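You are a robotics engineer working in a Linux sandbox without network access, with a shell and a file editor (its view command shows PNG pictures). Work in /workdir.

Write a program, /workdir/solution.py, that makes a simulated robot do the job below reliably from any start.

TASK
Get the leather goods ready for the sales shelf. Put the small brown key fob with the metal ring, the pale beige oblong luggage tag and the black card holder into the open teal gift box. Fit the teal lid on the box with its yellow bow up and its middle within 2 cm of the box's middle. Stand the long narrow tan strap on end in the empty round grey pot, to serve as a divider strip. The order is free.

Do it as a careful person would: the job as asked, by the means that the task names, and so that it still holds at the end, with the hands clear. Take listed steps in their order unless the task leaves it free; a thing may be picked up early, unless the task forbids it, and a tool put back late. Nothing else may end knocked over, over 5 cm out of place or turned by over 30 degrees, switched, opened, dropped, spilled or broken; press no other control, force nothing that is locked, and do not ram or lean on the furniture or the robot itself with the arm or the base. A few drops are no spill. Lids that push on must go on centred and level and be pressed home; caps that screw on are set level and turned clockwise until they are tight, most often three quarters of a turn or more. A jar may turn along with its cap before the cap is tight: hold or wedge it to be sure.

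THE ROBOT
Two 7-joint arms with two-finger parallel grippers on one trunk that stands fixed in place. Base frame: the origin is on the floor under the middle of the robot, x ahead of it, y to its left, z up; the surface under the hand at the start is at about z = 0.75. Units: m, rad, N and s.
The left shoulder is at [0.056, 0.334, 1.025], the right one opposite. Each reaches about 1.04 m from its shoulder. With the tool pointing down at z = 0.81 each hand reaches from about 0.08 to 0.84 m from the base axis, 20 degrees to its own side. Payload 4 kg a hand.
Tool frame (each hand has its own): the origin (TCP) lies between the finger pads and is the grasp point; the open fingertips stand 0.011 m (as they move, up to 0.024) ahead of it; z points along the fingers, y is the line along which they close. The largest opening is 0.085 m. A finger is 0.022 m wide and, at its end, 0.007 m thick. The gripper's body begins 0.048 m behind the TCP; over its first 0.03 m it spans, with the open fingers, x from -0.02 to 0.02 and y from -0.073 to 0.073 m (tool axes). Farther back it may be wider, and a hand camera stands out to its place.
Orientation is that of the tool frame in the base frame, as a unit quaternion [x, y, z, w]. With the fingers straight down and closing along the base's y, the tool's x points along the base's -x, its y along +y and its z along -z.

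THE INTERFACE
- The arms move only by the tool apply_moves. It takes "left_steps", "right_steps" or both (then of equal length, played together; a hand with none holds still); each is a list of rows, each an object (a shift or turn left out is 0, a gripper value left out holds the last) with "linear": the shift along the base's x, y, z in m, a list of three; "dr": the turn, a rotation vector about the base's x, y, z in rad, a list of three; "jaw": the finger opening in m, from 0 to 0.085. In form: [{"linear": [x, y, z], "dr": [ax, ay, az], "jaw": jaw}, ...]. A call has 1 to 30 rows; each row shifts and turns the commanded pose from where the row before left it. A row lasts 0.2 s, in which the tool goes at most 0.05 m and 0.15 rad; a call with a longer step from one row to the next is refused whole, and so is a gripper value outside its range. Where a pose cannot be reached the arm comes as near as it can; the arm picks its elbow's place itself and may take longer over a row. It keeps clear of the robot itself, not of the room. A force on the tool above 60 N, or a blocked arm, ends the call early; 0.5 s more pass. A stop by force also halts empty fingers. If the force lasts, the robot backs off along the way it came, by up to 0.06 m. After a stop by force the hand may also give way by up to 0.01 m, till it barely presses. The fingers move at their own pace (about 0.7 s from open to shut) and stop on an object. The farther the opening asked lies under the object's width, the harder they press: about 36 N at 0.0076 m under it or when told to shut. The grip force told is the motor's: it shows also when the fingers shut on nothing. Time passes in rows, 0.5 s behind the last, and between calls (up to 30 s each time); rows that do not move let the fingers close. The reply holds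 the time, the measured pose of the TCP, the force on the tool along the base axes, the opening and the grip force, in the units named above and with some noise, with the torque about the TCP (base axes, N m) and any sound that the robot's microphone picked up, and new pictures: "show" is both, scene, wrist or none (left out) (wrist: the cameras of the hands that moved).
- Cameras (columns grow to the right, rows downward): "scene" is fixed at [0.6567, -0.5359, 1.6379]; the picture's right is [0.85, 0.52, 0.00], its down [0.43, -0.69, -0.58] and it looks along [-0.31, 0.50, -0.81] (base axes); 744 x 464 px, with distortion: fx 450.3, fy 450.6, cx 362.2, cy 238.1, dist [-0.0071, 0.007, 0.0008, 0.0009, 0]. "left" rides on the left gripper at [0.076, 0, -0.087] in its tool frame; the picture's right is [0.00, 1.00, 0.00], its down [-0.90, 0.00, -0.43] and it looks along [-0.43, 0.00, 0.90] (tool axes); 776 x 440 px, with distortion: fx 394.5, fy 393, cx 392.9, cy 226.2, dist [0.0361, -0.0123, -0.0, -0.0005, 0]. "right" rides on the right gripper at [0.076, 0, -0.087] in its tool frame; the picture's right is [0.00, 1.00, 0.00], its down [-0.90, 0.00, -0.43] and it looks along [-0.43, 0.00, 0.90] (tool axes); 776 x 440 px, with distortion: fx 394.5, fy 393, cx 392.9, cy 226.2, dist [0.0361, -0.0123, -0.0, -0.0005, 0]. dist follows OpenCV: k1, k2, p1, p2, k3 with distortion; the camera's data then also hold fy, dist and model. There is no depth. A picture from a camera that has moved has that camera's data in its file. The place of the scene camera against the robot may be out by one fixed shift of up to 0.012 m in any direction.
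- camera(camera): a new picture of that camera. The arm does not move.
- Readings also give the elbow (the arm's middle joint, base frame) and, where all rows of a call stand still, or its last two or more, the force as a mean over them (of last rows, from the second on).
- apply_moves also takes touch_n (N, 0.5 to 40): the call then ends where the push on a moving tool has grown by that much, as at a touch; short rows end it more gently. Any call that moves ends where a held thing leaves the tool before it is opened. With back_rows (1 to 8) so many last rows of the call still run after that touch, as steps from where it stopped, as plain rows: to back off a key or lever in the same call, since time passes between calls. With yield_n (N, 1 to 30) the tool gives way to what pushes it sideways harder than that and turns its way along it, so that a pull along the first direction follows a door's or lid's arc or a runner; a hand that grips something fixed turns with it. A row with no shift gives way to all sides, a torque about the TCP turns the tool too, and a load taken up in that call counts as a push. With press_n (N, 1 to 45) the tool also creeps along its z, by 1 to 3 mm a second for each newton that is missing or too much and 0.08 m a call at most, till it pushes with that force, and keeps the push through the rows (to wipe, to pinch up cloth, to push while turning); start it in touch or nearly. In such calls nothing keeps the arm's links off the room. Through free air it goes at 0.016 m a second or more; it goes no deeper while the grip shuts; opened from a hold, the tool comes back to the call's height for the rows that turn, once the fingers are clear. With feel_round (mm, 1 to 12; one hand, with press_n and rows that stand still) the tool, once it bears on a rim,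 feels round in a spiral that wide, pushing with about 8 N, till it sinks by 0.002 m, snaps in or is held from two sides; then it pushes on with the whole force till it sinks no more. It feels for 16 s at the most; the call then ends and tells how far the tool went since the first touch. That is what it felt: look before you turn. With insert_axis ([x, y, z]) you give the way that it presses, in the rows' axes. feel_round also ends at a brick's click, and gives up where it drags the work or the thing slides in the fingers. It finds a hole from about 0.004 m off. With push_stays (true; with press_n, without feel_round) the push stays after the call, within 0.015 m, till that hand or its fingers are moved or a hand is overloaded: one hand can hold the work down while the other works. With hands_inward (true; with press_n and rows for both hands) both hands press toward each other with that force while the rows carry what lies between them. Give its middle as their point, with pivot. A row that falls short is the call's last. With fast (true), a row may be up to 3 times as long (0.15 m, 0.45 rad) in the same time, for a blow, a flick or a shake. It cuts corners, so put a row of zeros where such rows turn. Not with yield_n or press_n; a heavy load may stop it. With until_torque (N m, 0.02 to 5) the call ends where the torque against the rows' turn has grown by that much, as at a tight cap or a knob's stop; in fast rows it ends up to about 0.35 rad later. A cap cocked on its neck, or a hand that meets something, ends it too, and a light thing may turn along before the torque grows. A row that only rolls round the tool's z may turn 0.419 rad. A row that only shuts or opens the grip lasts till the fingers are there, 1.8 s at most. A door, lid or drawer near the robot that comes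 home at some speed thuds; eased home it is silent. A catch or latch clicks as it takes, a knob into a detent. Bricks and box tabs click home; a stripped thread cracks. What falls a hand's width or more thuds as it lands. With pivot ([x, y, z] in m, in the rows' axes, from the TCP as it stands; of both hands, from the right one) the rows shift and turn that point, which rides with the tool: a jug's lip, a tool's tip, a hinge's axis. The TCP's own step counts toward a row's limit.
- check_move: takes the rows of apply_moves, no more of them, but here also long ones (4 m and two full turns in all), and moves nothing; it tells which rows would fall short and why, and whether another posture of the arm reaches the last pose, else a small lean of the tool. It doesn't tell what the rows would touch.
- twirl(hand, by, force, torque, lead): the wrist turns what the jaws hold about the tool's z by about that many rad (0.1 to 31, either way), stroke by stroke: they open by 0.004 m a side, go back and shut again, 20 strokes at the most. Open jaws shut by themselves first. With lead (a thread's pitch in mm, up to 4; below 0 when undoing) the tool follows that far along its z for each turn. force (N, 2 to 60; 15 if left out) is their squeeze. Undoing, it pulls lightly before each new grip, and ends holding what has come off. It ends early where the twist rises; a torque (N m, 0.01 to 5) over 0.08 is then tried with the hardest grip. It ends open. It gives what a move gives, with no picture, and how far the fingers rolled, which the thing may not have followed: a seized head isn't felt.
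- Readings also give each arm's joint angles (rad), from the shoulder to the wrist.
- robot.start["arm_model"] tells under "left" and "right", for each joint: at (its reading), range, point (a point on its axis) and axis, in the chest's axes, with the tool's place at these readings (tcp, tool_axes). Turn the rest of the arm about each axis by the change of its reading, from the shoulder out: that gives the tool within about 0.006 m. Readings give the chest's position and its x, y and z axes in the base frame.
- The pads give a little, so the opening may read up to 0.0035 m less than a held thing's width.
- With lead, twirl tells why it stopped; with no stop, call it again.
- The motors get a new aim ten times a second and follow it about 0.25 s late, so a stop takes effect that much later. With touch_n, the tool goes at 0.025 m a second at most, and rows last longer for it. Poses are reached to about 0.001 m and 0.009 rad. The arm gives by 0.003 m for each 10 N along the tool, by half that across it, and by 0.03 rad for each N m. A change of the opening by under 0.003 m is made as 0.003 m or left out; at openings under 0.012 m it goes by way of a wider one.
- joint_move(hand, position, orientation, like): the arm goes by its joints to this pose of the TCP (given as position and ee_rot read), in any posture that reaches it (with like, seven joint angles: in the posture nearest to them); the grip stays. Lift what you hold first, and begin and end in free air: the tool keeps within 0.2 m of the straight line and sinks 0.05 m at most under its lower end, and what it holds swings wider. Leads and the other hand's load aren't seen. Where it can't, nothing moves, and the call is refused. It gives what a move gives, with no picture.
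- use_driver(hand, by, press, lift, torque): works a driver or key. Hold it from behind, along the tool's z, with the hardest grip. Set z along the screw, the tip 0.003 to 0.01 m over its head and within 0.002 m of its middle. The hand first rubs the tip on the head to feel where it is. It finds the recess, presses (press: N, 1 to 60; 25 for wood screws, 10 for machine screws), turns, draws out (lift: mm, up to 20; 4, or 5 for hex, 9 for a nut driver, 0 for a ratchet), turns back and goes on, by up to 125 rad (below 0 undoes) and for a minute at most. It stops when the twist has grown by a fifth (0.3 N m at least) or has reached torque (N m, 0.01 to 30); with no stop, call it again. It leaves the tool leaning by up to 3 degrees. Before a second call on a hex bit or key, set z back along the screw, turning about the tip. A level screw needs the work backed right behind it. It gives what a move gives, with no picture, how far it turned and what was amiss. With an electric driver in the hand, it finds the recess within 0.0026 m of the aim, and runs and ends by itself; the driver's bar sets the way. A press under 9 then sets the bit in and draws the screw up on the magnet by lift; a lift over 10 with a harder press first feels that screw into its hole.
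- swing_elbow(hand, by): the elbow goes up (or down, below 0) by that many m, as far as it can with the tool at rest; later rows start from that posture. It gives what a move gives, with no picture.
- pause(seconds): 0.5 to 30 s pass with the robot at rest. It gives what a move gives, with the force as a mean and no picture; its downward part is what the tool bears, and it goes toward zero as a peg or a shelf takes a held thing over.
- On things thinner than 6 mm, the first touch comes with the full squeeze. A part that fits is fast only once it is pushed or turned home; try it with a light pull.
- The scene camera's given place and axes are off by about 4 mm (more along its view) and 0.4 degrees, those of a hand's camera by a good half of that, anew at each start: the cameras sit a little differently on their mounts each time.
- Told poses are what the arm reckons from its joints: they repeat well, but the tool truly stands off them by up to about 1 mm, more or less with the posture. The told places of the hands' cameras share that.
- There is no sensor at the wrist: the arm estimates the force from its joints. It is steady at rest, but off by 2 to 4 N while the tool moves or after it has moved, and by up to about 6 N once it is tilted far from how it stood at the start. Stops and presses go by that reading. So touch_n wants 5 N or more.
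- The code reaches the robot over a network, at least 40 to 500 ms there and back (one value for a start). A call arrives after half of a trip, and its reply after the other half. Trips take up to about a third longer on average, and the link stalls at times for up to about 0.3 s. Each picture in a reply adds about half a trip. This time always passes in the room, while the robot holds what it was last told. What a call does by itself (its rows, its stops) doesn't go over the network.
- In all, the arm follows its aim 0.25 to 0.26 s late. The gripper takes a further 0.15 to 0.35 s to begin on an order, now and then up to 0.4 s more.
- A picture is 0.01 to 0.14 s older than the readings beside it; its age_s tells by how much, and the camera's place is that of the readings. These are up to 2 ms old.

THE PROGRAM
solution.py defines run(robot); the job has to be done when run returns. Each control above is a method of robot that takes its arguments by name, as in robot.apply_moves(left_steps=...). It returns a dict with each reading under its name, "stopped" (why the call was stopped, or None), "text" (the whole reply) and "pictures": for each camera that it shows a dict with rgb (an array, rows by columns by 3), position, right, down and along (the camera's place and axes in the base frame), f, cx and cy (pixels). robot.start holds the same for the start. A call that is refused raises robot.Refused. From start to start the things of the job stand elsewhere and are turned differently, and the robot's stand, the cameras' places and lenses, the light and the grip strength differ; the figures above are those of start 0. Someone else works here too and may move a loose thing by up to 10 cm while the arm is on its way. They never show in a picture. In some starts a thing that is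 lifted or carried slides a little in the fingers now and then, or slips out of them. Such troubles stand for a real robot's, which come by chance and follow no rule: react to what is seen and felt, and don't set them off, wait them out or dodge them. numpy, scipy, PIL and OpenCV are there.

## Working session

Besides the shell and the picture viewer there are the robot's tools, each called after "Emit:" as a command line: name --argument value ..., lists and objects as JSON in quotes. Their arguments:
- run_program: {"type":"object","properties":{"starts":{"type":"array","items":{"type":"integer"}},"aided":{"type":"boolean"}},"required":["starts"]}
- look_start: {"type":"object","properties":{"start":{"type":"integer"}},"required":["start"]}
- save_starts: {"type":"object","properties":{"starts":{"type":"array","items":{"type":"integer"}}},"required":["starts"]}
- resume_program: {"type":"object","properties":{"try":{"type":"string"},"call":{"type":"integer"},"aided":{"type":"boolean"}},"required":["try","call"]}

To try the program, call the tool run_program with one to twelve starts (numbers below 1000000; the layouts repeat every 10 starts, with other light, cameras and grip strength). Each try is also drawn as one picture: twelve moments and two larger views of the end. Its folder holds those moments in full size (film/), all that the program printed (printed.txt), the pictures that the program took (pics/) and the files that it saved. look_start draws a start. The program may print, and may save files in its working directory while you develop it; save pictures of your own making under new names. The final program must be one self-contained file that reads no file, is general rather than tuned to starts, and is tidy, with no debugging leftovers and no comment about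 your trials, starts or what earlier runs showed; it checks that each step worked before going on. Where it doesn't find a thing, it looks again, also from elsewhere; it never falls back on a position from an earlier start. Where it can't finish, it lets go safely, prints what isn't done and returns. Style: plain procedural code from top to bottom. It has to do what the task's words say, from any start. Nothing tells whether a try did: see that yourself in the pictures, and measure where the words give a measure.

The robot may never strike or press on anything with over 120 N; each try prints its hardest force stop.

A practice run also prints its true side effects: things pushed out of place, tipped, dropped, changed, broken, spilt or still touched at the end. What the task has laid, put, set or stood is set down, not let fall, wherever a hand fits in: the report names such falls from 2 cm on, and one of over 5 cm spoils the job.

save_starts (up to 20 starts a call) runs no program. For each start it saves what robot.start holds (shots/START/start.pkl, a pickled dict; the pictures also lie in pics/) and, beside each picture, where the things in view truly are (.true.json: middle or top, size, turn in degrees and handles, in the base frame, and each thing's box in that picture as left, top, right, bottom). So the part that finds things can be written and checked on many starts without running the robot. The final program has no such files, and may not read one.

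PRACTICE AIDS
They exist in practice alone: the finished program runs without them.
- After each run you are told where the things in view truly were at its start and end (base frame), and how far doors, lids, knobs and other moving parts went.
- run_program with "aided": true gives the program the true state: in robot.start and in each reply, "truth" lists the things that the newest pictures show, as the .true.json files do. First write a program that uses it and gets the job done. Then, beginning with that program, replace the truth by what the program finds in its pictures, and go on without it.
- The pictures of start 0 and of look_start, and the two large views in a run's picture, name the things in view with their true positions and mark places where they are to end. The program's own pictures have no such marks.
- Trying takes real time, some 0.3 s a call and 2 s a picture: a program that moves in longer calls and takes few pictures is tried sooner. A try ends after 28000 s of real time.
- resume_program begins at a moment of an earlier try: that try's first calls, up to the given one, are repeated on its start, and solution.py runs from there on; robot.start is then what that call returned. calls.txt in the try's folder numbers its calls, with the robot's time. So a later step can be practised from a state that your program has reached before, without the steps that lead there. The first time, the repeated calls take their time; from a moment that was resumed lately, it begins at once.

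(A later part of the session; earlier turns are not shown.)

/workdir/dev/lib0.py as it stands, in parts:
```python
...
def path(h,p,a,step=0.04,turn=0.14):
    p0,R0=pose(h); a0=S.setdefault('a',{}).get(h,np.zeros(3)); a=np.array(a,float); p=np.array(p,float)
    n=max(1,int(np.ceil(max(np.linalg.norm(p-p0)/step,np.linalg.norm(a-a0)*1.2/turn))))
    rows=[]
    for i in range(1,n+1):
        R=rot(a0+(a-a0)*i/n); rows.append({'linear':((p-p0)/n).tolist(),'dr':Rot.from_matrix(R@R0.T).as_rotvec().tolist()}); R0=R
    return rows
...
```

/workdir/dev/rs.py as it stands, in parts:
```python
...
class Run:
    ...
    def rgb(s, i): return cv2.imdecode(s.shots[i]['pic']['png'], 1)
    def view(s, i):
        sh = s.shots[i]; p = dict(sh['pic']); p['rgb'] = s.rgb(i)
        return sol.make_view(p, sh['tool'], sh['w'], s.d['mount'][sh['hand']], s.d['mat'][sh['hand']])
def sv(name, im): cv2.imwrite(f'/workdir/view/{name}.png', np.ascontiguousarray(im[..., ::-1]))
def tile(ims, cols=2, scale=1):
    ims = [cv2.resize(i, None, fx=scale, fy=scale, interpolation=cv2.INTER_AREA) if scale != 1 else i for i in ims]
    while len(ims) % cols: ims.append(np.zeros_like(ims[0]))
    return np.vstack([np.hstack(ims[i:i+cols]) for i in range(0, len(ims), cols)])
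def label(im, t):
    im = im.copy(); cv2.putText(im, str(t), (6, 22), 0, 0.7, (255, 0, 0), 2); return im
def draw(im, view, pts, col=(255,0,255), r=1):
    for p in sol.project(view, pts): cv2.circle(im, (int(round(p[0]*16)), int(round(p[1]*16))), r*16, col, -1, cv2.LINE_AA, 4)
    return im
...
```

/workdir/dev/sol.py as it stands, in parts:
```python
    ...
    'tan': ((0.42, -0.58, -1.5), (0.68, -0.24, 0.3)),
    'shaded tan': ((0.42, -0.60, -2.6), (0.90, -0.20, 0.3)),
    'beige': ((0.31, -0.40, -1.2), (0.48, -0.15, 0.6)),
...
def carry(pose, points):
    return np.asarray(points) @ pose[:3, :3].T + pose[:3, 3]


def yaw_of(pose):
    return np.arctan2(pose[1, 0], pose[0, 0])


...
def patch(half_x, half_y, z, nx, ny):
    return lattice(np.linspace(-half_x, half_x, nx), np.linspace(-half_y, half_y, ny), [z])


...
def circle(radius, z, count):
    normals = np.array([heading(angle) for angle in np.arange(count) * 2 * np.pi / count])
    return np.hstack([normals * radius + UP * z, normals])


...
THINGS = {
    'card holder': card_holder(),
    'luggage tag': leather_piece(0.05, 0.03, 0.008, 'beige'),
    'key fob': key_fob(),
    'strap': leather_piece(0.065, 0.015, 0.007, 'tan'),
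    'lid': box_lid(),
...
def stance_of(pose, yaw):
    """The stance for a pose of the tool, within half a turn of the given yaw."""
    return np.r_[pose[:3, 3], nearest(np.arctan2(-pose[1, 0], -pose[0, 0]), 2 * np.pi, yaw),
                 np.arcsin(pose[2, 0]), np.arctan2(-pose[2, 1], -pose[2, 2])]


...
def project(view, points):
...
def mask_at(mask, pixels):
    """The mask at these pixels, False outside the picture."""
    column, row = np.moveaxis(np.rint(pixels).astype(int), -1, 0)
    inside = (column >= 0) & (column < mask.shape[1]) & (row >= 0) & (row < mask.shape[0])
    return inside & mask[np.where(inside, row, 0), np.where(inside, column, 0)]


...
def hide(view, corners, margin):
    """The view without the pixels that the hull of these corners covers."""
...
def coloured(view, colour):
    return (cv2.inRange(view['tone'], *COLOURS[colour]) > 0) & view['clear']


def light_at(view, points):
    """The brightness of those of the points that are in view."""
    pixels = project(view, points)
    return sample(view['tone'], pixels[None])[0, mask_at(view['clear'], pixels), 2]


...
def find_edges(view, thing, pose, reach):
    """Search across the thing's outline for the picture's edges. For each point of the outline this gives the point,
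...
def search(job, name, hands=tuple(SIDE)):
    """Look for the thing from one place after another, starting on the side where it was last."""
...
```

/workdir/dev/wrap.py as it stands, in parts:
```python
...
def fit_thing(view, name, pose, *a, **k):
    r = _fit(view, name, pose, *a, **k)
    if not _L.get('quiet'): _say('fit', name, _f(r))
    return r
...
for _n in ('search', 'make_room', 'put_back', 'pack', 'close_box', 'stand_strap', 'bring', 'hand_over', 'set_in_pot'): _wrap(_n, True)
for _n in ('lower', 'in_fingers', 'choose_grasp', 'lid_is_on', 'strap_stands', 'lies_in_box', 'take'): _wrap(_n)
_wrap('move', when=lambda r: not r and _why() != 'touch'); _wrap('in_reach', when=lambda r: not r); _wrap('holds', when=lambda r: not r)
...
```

```bash
cd /workdir/dev; cat >> rs.py <<'E'
def edges(im,v,name,pose,reach):
    e,t,a,pm,vis,f=find_edges(v,THINGS[name],pose,reach)
    draw(im,v,carry(pose,e),(255,0,255),1)
    for p in t[f]: cv2.circle(im,(int(p[0]),int(p[1])),1,(255,255,0),-1)
    return im
def shot_before(run,pat):
    import re
    last=None; out=[]
    for l in open(f'/workdir/runs/{run}/log.txt'):
        m=re.search(r' shot (\d+)',l)
        if m: last=int(m.group(1))
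        elif re.search(pat,l): out.append((last,l.strip()))
    return out
E
python - <<'E'
from rs import *
ims=[]
r=Run('016_start5'); v=r.view(30); ims.append(label(edges(r.rgb(30).copy(),v,'key fob',r.shots[30]['where']['key fob'],.005),'5/30'))
r=Run('016_start2'); v=r.view(22); ims.append(label(edges(r.rgb(22).copy(),v,'key fob',v['tool']@r.shots[22]['load']['held'],.007),'2/22'))
for s in (1,2,7):
    r=Run(f'016_start{s}'); i=shot_before(f'016_start{s}','lies_in_box  card')[0][0]; ims.append(label(r.rgb(i),f'{s}/{i}'))
for s in (2,7,9):
    r=Run(f'016_start{s}'); i=shot_before(f'016_start{s}','strap_stands')[0][0]; 
    for k in (i-1,i)[:2 if s==2 else 1]: 
        v=r.view(k); pot=r.shots[k]['where']['pot']; mouth=carry(pot,patch(.02,.02,.085,15,15))
        print(s,k,mask_at(coloured(v,'shaded tan'),project(v,mouth)).mean(),np.percentile(light_at(v,mouth),[10,50,90]))
        ims.append(label(draw(r.rgb(k).copy(),v,carry(pot,circle(.032,.085,24)[:,:3])),f'{s}/{k}'))
sv('s',tile(ims,3,.75))
E
```

```text
2 56 0.03111111111111111 [-2.1147 -1.7033 -1.0551]
2 57 0.022222222222222223 [-2.1787 -1.9283 -1.5341]
7 73 0.017777777777777778 [-2.2385 -1.8246 -1.1129]
9 35 0.017777777777777778 [-2.139  -1.7992 -1.204 ]
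```

View /workdir/view/s.png

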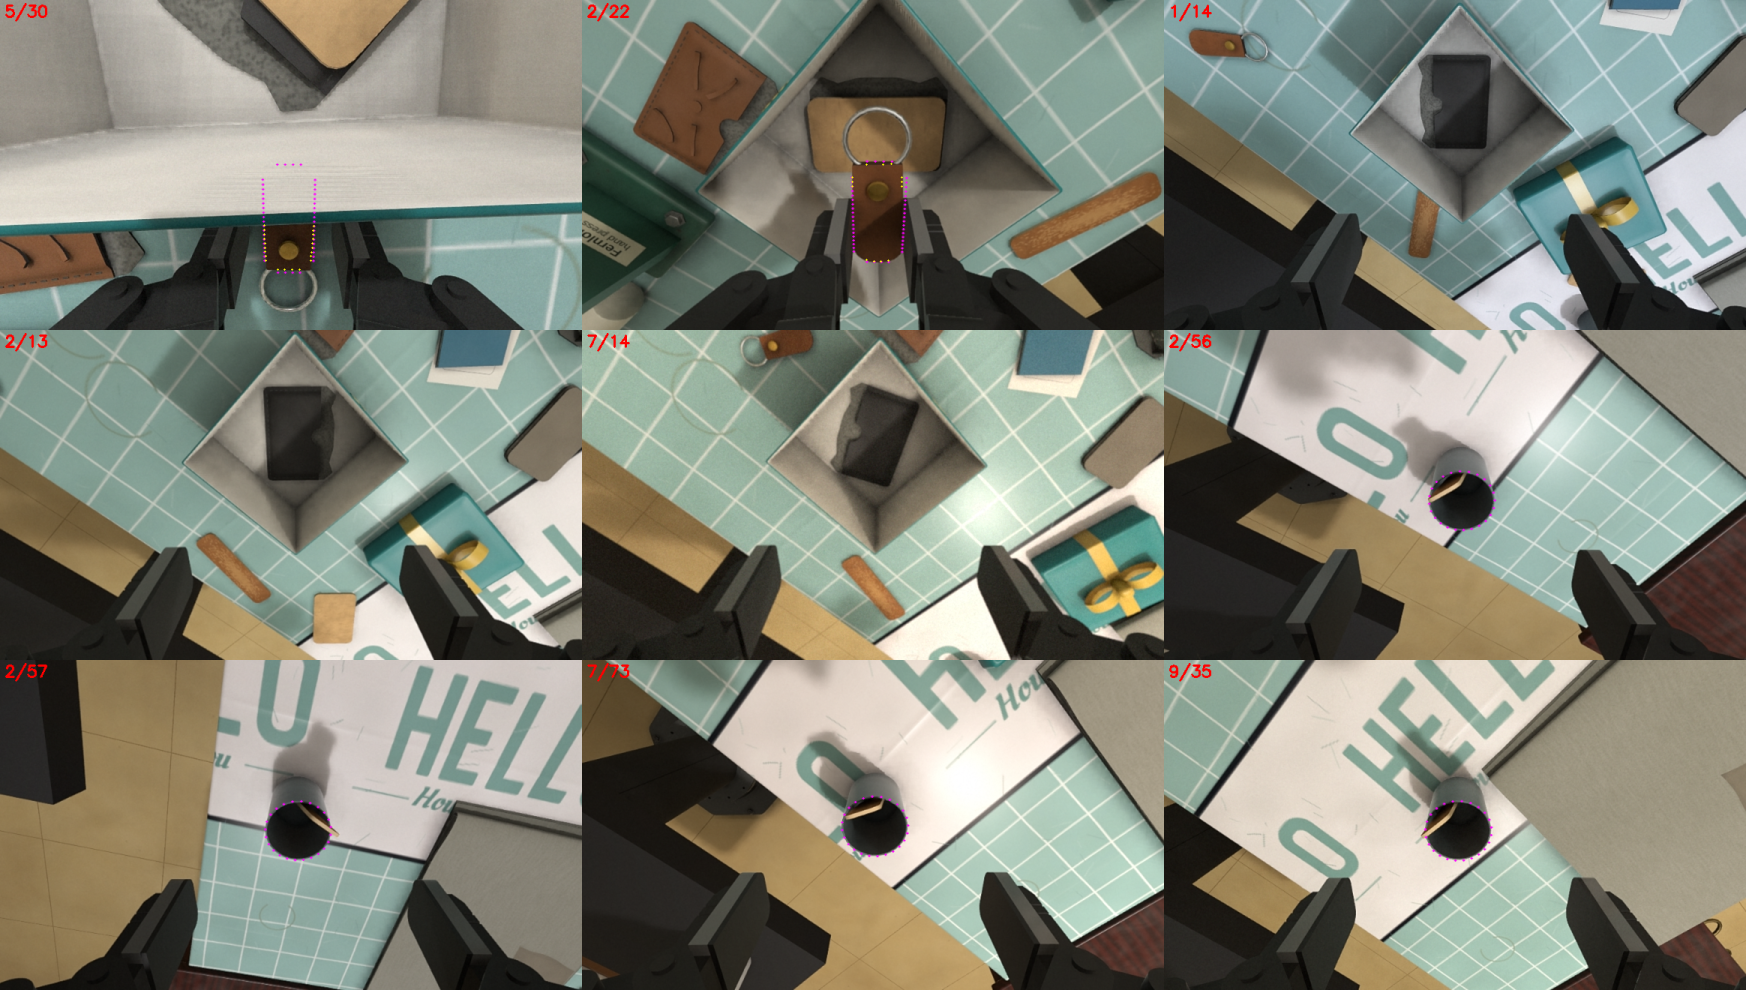

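```bash
cd /workdir; f(){ awk -v a=$2 -v b=$3 '$1>=a && $1<=b' runs/016_start$1/log.txt | cut -c1-${4:-250} | grep -v "choose_grasp\|sight\|search\|shot .* left"; echo; }; f 5 879 956 210; f 4 303 340 210; f 8 62 70 230; sed -n '/9[0-3][0-9]\.[0-9] s/p' runs/016_start5/calls.txt | tr '\n' ' ' | cut -c1-900
```

```text
  879   = take  lid box -> right
  879   > bring
  879    path right 16 rows [0.43 -0.22 0.99 -2.42 0] [0.45 -0.14 0.99 -2.55 -0] [0.51 0.09 0.99 -2.95 -0.01] .. [0.51 0.09 0.99 -2.95 -0.01]
  883    off [-0.5 -0.3 -0.9]
  883   < bring -> [0.5228 0.0918 0.8746 -2.949 -0.0056 0.0021]
  884   shot 97 right [0.5102 0.0888 0.99 -2.949 -0.0056 0.0021] off [-0.8 -0.7 -0.6] w 0.018 J [0.7 0.8 -0.1 0.8 0.1 1.5 -0.6] TRUE lid [0.51, 0.089, 0.962] y-176 t1
  884   fit lid (P(0.5094 0.0892 0.9365|4.0 0.8 -2.7) 0.9674 0.6389)
  884   = in_fingers  lid P(0.0000 0.0000 0.0536|8.8 0.3 179.9) -> P(-0.0000 -0.0002 0.0535|7.2 -0.0 177.0)
  884   fit box (P(0.5211 0.0930 0.7500|2.3 0.0 -0.0) 0.5128 0.2812)
  898   shot 99 right [0.509 0.0876 0.9898 -2.971 0.0072 0.0516] off [0.1 0.1 -0.6] w 0.018 J [0.8 0.8 0.2 0.9 -0.2 1.5 -0.5] TRUE lid [0.509, 0.089, 0.962] y-177 t3
  898   fit lid (P(0.5084 0.0912 0.9365|3.2 0.3 -1.9) 0.9187 0.6319)
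  898   = in_fingers  lid P(-0.0000 -0.0002 0.0535|7.2 -0.0 177.0) -> P(0.0000 -0.0006 0.0534|6.9 0.1 174.8)
  898   fit box (P(0.5213 0.0931 0.7500|2.3 -0.0 -0.0) 0.6667 0.2812)
  909   shot 100 right [0.5094 0.0863 0.9896 -2.981 0.0099 0.0902] off [-0.4 0.5 -0.6] w 0.018 J [0.8 0.7 0.2 1 -0.2 1.4 -0.4] TRUE lid [0.509, 0.089, 0.955] y-177 t4
  909   fit lid (P(0.5080 0.0915 0.9297|3.2 0.2 0.3) 0.9681 0.6528)
  909   = in_fingers  lid P(0.0000 -0.0006 0.0534|6.9 0.1 174.8) -> P(-0.0010 0.0003 0.0601|6.2 -0.0 174.9)
  909   fit box (P(0.5208 0.0927 0.7500|3.1 -0.0 -0.0) 0.7031 0.275)
  921   shot 101 right [0.5096 0.0856 0.9963 -2.979 0.0104 0.0886] off [-0.5 -0.3 -0.6] w 0.018 J [0.8 0.7 0.2 0.9 -0.2 1.4 -0.5] TRUE lid [0.509, 0.089, 0.961] y-177 t4
  921   fit lid (P(0.5086 0.0915 0.9364|3.2 0.2 0.0) 0.9574 0.6528)
  921   = in_fingers  lid P(-0.0010 0.0003 0.0601|6.2 -0.0 174.9) -> P(-0.0006 -0.0004 0.0602|6.2 -0.1 174.6)
  921   fit box (P(0.5212 0.0931 0.7500|3.2 -0.0 -0.0) 0.7031 0.275)
  931   shot 102 right [0.5096 0.0855 0.9982 -2.978 0.0127 0.093] off [-0.6 0.3 1.3] w 0.0185 J [0.8 0.7 0.2 0.9 -0.2 1.4 -0.5] TRUE luggage tag [0.493, 0.078, 0.862] y-131 t1 TRUE card holder [0.504, 0.091, 0.
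  931   fit lid (P(0.5018 0.0882 0.9392|4.4 9.8 1.7) 0.6292 0.5417)
  931   = in_fingers  lid P(-0.0006 -0.0004 0.0602|6.2 -0.1 174.6) -> None
  931   > put_back  right
  946    = lower  right [0.4342 -0.218 0.8044 -2.417 0 -0] 0.004 -> 0.006148
  949   < put_back -> None
  949  < close_box -> False
  949  > close_box 
  955   shot 103 right [0.4346 -0.2161 0.9905 -2.377 0 0] off [0.4 1.1 0.5] w 0.0851 J [0.3 0.3 0.1 1.7 -0 1.1 0.5] TRUE luggage tag [0.494, 0.078, 0.761] y-130 t1 TRUE strap [0.406, 0.155, 0.751] y20 t0 TRUE c

  303   = take  lid box -> right
  303   > bring
  303    path right 16 rows [0.52 -0.31 0.99 -2.89 0] [0.5 -0.15 0.99 -2.84 -0] [0.39 -0.03 0.99 -2.79 -0] .. [0.39 -0.03 0.99 -2.79 -0]
  307    off [-1 0.2 -0.6]
  307   < bring -> [0.4039 -0.0277 0.874 -2.786 -0.0017 0.0022]
  308   shot 32 right [0.3921 -0.0321 0.9895 -2.786 -0.0017 0.0022] off [-0.5 -0.2 -0.5] w 0.018 J [1.2 0.4 0.7 1.6 -0.3 1.2 -0.1] TRUE lid [0.392, -0.032, 0.962] y13 t0
  308   fit lid (P(0.3915 -0.0317 0.9351|13.3 0.2 -4.4) 0.8038 0.6389)
  308   = in_fingers  lid P(-0.0005 0.0000 0.0530|8.7 0.1 179.9) -> P(-0.0002 -0.0005 0.0544|7.1 0.0 175.6)
  308   fit box (P(0.4032 -0.0288 0.7500|11.9 0.0 -0.0) 0.6311 0.2687)
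  319   shot 33 right [0.393 -0.0369 0.991 -2.811 0.0095 0.0769] off [-0.1 0.3 -0.2] w 0.018 J [1.1 0.4 0.6 1.6 -0.3 1.2 -0.1] TRUE lid [0.392, -0.035, 0.964] y12 t6
  319   fit lid (P(0.3904 -0.0309 0.9375|12.5 1.3 -2.8) 0.5375 0.625)
  319   = in_fingers  lid P(-0.0002 -0.0005 0.0544|7.1 0.0 175.6) -> P(-0.0009 -0.0022 0.0539|6.3 -1.2 172.6)
  319   fit box (P(0.4030 -0.0282 0.7500|12.2 0.0 -0.0) 0.6364 0.275)
  330   shot 34 right [0.3932 -0.0408 0.9899 -2.822 0.0352 0.1253] off [-0.3 0 -0.3] w 0.018 J [1.1 0.3 0.6 1.7 -0.3 1.1 -0] TRUE lid [0.392, -0.037, 0.963] y12 t9
  330   fit lid (P(0.3911 -0.0315 0.9366|12.5 -0.1 -0.9) 0.5724 0.6042)
  330   = in_fingers  lid P(-0.0009 -0.0022 0.0539|6.3 -1.2 172.6) -> P(-0.0010 -0.0028 0.0540|6.2 -1.2 171.8)
  330   fit box (P(0.4026 -0.0284 0.7500|12.1 0.0 -0.0) 0.9762 0.2625)
  340   shot 35 right [0.3929 -0.0431 0.9904 -2.825 0.0366 0.1397] off [-0.6 -0.9 0.3] w 0.018 J [1.1 0.3 0.6 1.7 -0.3 1.1 -0] TRUE key fob [0.4, -0.03, 0.766] y-124 t3 TRUE luggage tag [0.394, -0.04, 0.761] y-
  340   fit lid (P(0.3901 -0.0333 0.9384|12.1 1.3 -3.3) 0.4021 0.5972)
  340   = in_fingers  lid P(-0.0010 -0.0028 0.0540|6.2 -1.2 171.8) -> None
  340   > put_back  right

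   62   = take  card holder box -> left
   62   > bring
   62    path left 12 rows [0.33 0.27 0.89 2.6 -0] [0.38 0.16 0.89 2.62 -0] [0.33 0.05 0.89 2.64 0] .. [0.33 0.05 0.89 2.64 0]
   65    off [-0.2 -0.1 -0.3]
   65   < bring -> [0.3288 0.0519 0.7727 2.635 0 0]
   66   fit card holder (P(0.3297 0.0520 0.8652|151.2 0.1 -1.7) 0.2036 0.8485)
   66   = in_fingers  card holder P(0.0003 0.0000 0.0202|-179.9 -0.1 178.1) -> None
   66   > put_back  left
   68    = move  left [0.3287 0.0518 0.96 2.635 0 0] -> False STOP stopped in row 3 (left hand): the held thing left the tool; the commanded pose is now the measured one [0.329 0.0516 0.96 2.639 0.001 -0.0039]

575 901.3 s apply_moves 576 902.3 s pause 577 903.1 s apply_moves 578 906.2 s apply_moves 579 907.4 s apply_moves 580 908.1 s apply_moves 581 909.2 s pause 582 909.2 s camera 583 910.3 s apply_moves 584 912.0 s apply_moves 585 913.1 s pause 586 913.8 s apply_moves 587 917.6 s apply_moves 588 918.8 s apply_moves 589 919.5 s apply_moves 590 920.6 s pause 591 920.6 s camera 592 921.8 s apply_moves 593 923.6 s apply_moves 594 924.6 s pause 595 925.4 s apply_moves 596 928.4 s apply_moves 597 929.6 s apply_moves 598 930.4 s apply_moves 599 931.4 s pause 600 931.5 s camera 601 933.8 s apply_moves 602 935.0 s pause 
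```

```bash
cd /workdir/dev; cat > t7.py <<'E'
from rs import *
import glob,os
HELD=np.array([0.02,0.02,0.01,1e-5,0.1,0.3])
rows=[]
for d in sorted(glob.glob('../runs/01[36]_start*')):
    n=os.path.basename(d); r=Run(n); prev=None; cnt=0
    for i,sh in enumerate(r.shots):
        L=sh['load']
        first=L.get('name')=='lid' and prev!='lid'; prev=L.get('name')
        if not first or 'lid' not in sh['T'] or 'box' not in sh['where']: continue
        cnt+=1
        if cnt>3: continue
        v=r.view(i); T=sh['T']; box=T.get('box') or next(s['T']['box'] for s in r.shots[i::-1] if 'box' in s['T'])
        pose,q,vis=fit_thing(v,'lid',v['tool']@L['held'],HELD,(.005,.003,.002))
        h=np.linalg.inv(v['tool'])@pose; e=Rotation.from_matrix(h[:3,:3]).as_euler('ZYX',degrees=True)
        vv=hide(v,carry(pose,THINGS['lid']['body']),3); b,qb,vb=fit_thing(vv,'box',sh['where']['box'])
        R=v['tool'][:3,:3]; el=(carry(pose,[0,0,.026])-T['lid']['centre'])@R*1000; eb=(b[:3,3]-np.r_[box['centre'][:2],.75])@R*1000; e0=(sh['where']['box'][:3,3]-np.r_[box['centre'][:2],.75])@R*1000
        dy=lambda p,t:(np.degrees(yaw_of(p))-t['yaw']+45)%90-45
        print(n[1:3],n[-1],i,sh['hand'][0],'yaw%.1f'%stance_of(v['tool'],0)[3],'t%d'%T['lid']['tilt'],'q%.2f'%q,'held',(h[:3,3]*1000).round(1),e.round(1),'| lid err',el.round(1),'%.1f'%dy(pose,T['lid']),'| box q%.2f'%qb,eb[:2].round(1),'%.1f'%dy(b,box),'prior',e0[:2].round(1),'| rel',(el-eb)[:2].round(1))
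E
python t7.py
```

```text
13 0 37 r yaw-1.1 t8 q0.99 held [-6.5 -0.5 58.7] [   7.    -8.2 -179.8] | lid err [-1.3  0.6 -0.9] 0.4 | box q0.83 [-0.7 -0.3] 0.5 prior [-0.1  1.5] | rel [-0.6  0.9]
13 0 40 r yaw-1.1 t0 q0.65 held [-0.8 -0.1 53.9] [   7.1   -0.  -179.9] | lid err [-1.2 -0.1 -1.1] 0.5 | box q1.00 [-0.8 -0.1] 0.5 prior [-0.1  1.5] | rel [-0.4  0. ]
13 1 27 r yaw0.2 t0 q1.00 held [ 0.5 -0.  52. ] [  7.2  -0.  179.8] | lid err [-1.2 -0.4 -1.8] -0.3 | box q0.75 [-1.3 -0. ] 0.1 prior [-0.5  1.1] | rel [ 0.1 -0.4]
13 2 24 r yaw0.1 t0 q1.00 held [-0.3  0.6 52.6] [-172.3    0.1 -179.8] | lid err [-0.2  0.3 -0.2] -0.2 | box q0.80 [-0.5  0.8] -0.1 prior [0.2 1.9] | rel [ 0.3 -0.4]
13 3 26 l yaw0.2 t0 q1.00 held [-0.3 -0.7 53.5] [-172.8    0.1 -180. ] | lid err [-1.1 -0.3  0.5] 0.4 | box q0.89 [-0.9 -0.3] 0.0 prior [-0.1 -0.9] | rel [-0.2 -0. ]
13 4 27 r yaw-1.2 t0 q0.92 held [ 0.5  0.3 54.5] [-173.3    0.7 -179.7] | lid err [-0.6  0.5 -0.3] 0.0 | box q1.00 [-0.7  1.1] 0.8 prior [0.1 0.8] | rel [ 0.1 -0.5]
13 4 33 r yaw-1.3 t2 q0.98 held [-0.5  0.1 60.6] [-173.7    0.2 -177.8] | lid err [-0.5  0.1  0.6] 0.5 | box q0.86 [-0.8  0.9] 0.8 prior [-0.6  1.6] | rel [ 0.3 -0.8]
13 4 39 r yaw-1.3 t3 q0.99 held [-1.9 -0.6 64.5] [-173.3    2.6 -178. ] | lid err [-0.6 -0.1  0.3] 0.5 | box q0.78 [-0.5  0.8] 0.7 prior [-0.5  1.1] | rel [-0.1 -0.8]
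13 5 25 r yaw0.2 t1 q0.99 held [-0.5 -0.7 61.4] [-173.5   -0.5  179.7] | lid err [-1.2  0.1 -0.6] 0.5 | box q0.88 [-0.6  0.3] 0.1 prior [-0.2 -1. ] | rel [-0.6 -0.1]
13 6 24 r yaw0.1 t0 q1.00 held [-0.  -0.4 52.9] [-173.1    0.2 -179.9] | lid err [ 0.8 -0.5 -0.9] 0.2 | box q0.86 [0.7 0.2] 0.4 prior [ 1.1 -0.9] | rel [ 0.1 -0.7]
13 7 25 r yaw0.2 t0 q1.00 held [ 0.3 -0.3 53. ] [   7.8    0.  -179.9] | lid err [ 0.   0.  -0.8] -0.1 | box q0.67 [0.1 0.2] -0.0 prior [-0.3  1.3] | rel [-0.1 -0.2]
13 8 31 l yaw0.4 t0 q1.00 held [ 0.2  0.9 57.4] [  6.2  -0.  179.6] | lid err [-1.4  0.6 -0.5] -0.2 | box q0.83 [-0.7  0.1] -0.4 prior [-0.4  0. ] | rel [-0.6  0.5]
13 9 27 l yaw0.1 t0 q1.00 held [-1.2 -0.5 53.8] [  8.   -0.5 179.7] | lid err [-0.  -0.7  0.1] 0.2 | box q0.90 [-0.1 -0. ] -0.2 prior [ 0.2 -0.4] | rel [ 0.1 -0.7]
16 0 27 r yaw-1.1 t0 q0.63 held [-1.4  0.1 53.4] [  7.3  -0.4 179.9] | lid err [-0.2 -0.  -0.8] 0.1 | box q0.78 [-0.3  0.3] 0.6 prior [-0.2  1.5] | rel [ 0.1 -0.3]
16 2 32 r yaw-3.0 t0 q0.91 held [-0.1 -0.  51.8] [   7.    -0.5 -179.8] | lid err [ 0.4  0.3 -1.1] -0.1 | box q0.75 [1.  0.2] -0.0 prior [-0.1 -0.8] | rel [-0.6  0.1]
16 2 40 r yaw-3.0 t0 q0.87 held [-0.6  0.5 51.9] [  8.1  -0.5 179.9] | lid err [ 0.4  0.6 -1.5] -0.3 | box q0.75 [ 1.  -0.1] 0.2 prior [ 1.8 -0.4] | rel [-0.6  0.7]
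16 2 47 r yaw-3.0 t4 q0.94 held [-0.8  0.8 51.1] [   7.8   -0.4 -175.6] | lid err [-0.   2.6 -1.7] -0.3 | box q0.90 [ 1.1 -0.8] -0.3 prior [-2.2 -3.1] | rel [-1.1  3.4]
16 3 30 l yaw0.1 t0 q1.00 held [-0.1 -1.  53.6] [-172.8    0.4  179.8] | lid err [-0.5 -0.8 -0.1] 0.3 | box q0.71 [-0.9 -0.5] 0.1 prior [-0.9 -0.1] | rel [ 0.4 -0.3]
16 4 29 r yaw-2.8 t13 q0.33 held [-3.3 -1.8 68.7] [  7.3  12.3 179.9] | lid err [-11.   -1.9   4.4] 1.3 | box q0.00 [1.3 0.2] -0.3 prior [1.3 0.2] | rel [-12.3  -2.1]
16 4 32 r yaw-2.8 t0 q0.78 held [-0.4  0.7 54. ] [  7.1  -0.3 179.9] | lid err [-0.3  0.8  0.5] 0.3 | box q0.63 [0.8 1.1] -0.1 prior [1.3 0.2] | rel [-1.1 -0.4]
16 4 38 r yaw-2.8 t0 q0.79 held [-1.1  0.6 54.9] [   7.3   -0.3 -179.9] | lid err [-0.6  0.8  1.1] 0.7 | box q0.00 [14.1 -7. ] 1.1 prior [14.1 -7. ] | rel [-14.7   7.8]
16 5 64 r yaw-3.0 t0 q0.99 held [-1.   0.7 53.1] [  7.2  -0.3 179.7] | lid err [-0.1 -0.4 -0.8] 0.7 | box q0.51 [-0.1 -0.2] -0.0 prior [-0.4  2. ] | rel [-0.1 -0.2]
16 5 66 r yaw-3.0 t5 q0.95 held [-0.6 -0.3 59.2] [  6.1   0.4 174.7] | lid err [-0.7 -3.4 -1. ] 0.3 | box q0.56 [ 0. -0.] 0.0 prior [-1.   0.5] | rel [-0.7 -3.4]
16 5 68 r yaw-3.0 t5 q0.97 held [-1.1 -0.5 63. ] [  6.4  -0.3 174.6] | lid err [-0.6 -3.  -0.1] 0.1 | box q0.56 [-0.1 -0.1] -0.0 prior [-0.9  0.7] | rel [-0.5 -2.9]
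16 6 24 r yaw-3.0 t0 q0.91 held [-0.5  0.3 52.9] [  7.2  -0.7 179.7] | lid err [-0.6 -0.3 -1.1] -0.3 | box q0.69 [-0.5 -0.6] 0.2 prior [-0.2  0.4] | rel [-0.1  0.3]
16 6 27 r yaw-3.0 t0 q0.94 held [-0.8  0.  52.7] [  7.3  -0.6 179.8] | lid err [-0.6  0.3 -0.8] -0.1 | box q0.37 [-0.2 -0.7] 0.1 prior [-0.2  0.4] | rel [-0.4  1. ]
16 6 30 r yaw-3.0 t0 q0.96 held [ 0.2  0.4 52.7] [  6.7  -0.7 179.4] | lid err [-0.2  0.2 -1. ] 0.0 | box q0.83 [-0.3 -0.4] 0.2 prior [-0.2  0.4] | rel [0.1 0.7]
16 8 44 r yaw-1.1 t0 q0.80 held [ 0.1  0.2 58.3] [  7.6  -0.3 179.6] | lid err [ 0.5 -0.1 -1.1] -0.4 | box q0.87 [ 0.4 -0.7] -0.3 prior [0.2 0.6] | rel [0.1 0.6]
16 9 29 l yaw0.1 t0 q1.00 held [-0.3 -0.4 53. ] [  7.8  -0.3 179.9] | lid err [-0.9 -0.7 -0.4] -0.7 | box q0.92 [-0.8  0. ] -0.2 prior [-0.8 -0.3] | rel [-0.1 -0.7]
```

```bash
cd /workdir; ls; ls dev; wc -l dev/sol.py
```

```text
dev
pics
runs
shots
solution.py
start0
view
build.sh
cal.pkl
cal0.py
col0.py
common.py
d9v.py
data9.py
drops.py
e1.py
e10.py
e2.py
e3.py
e4.py
e5.py
e6.py
e7.py
e8.py
e9.py
ev.py
find.pkl
lib0.py
opt_box.py
p1_see.py
rs.py
sol.py
sol_v1.py
sol_v2.py
t1.py
t2.py
t3.py
t4.py
t5.py
t6.py
t7.py
t_find.py
t_mask.py
t_pose.py
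t_rep.py
t_room.py
t_size.py
t_v.py
wrap.py
x1.py
x2.py
1205 dev/sol.py
```

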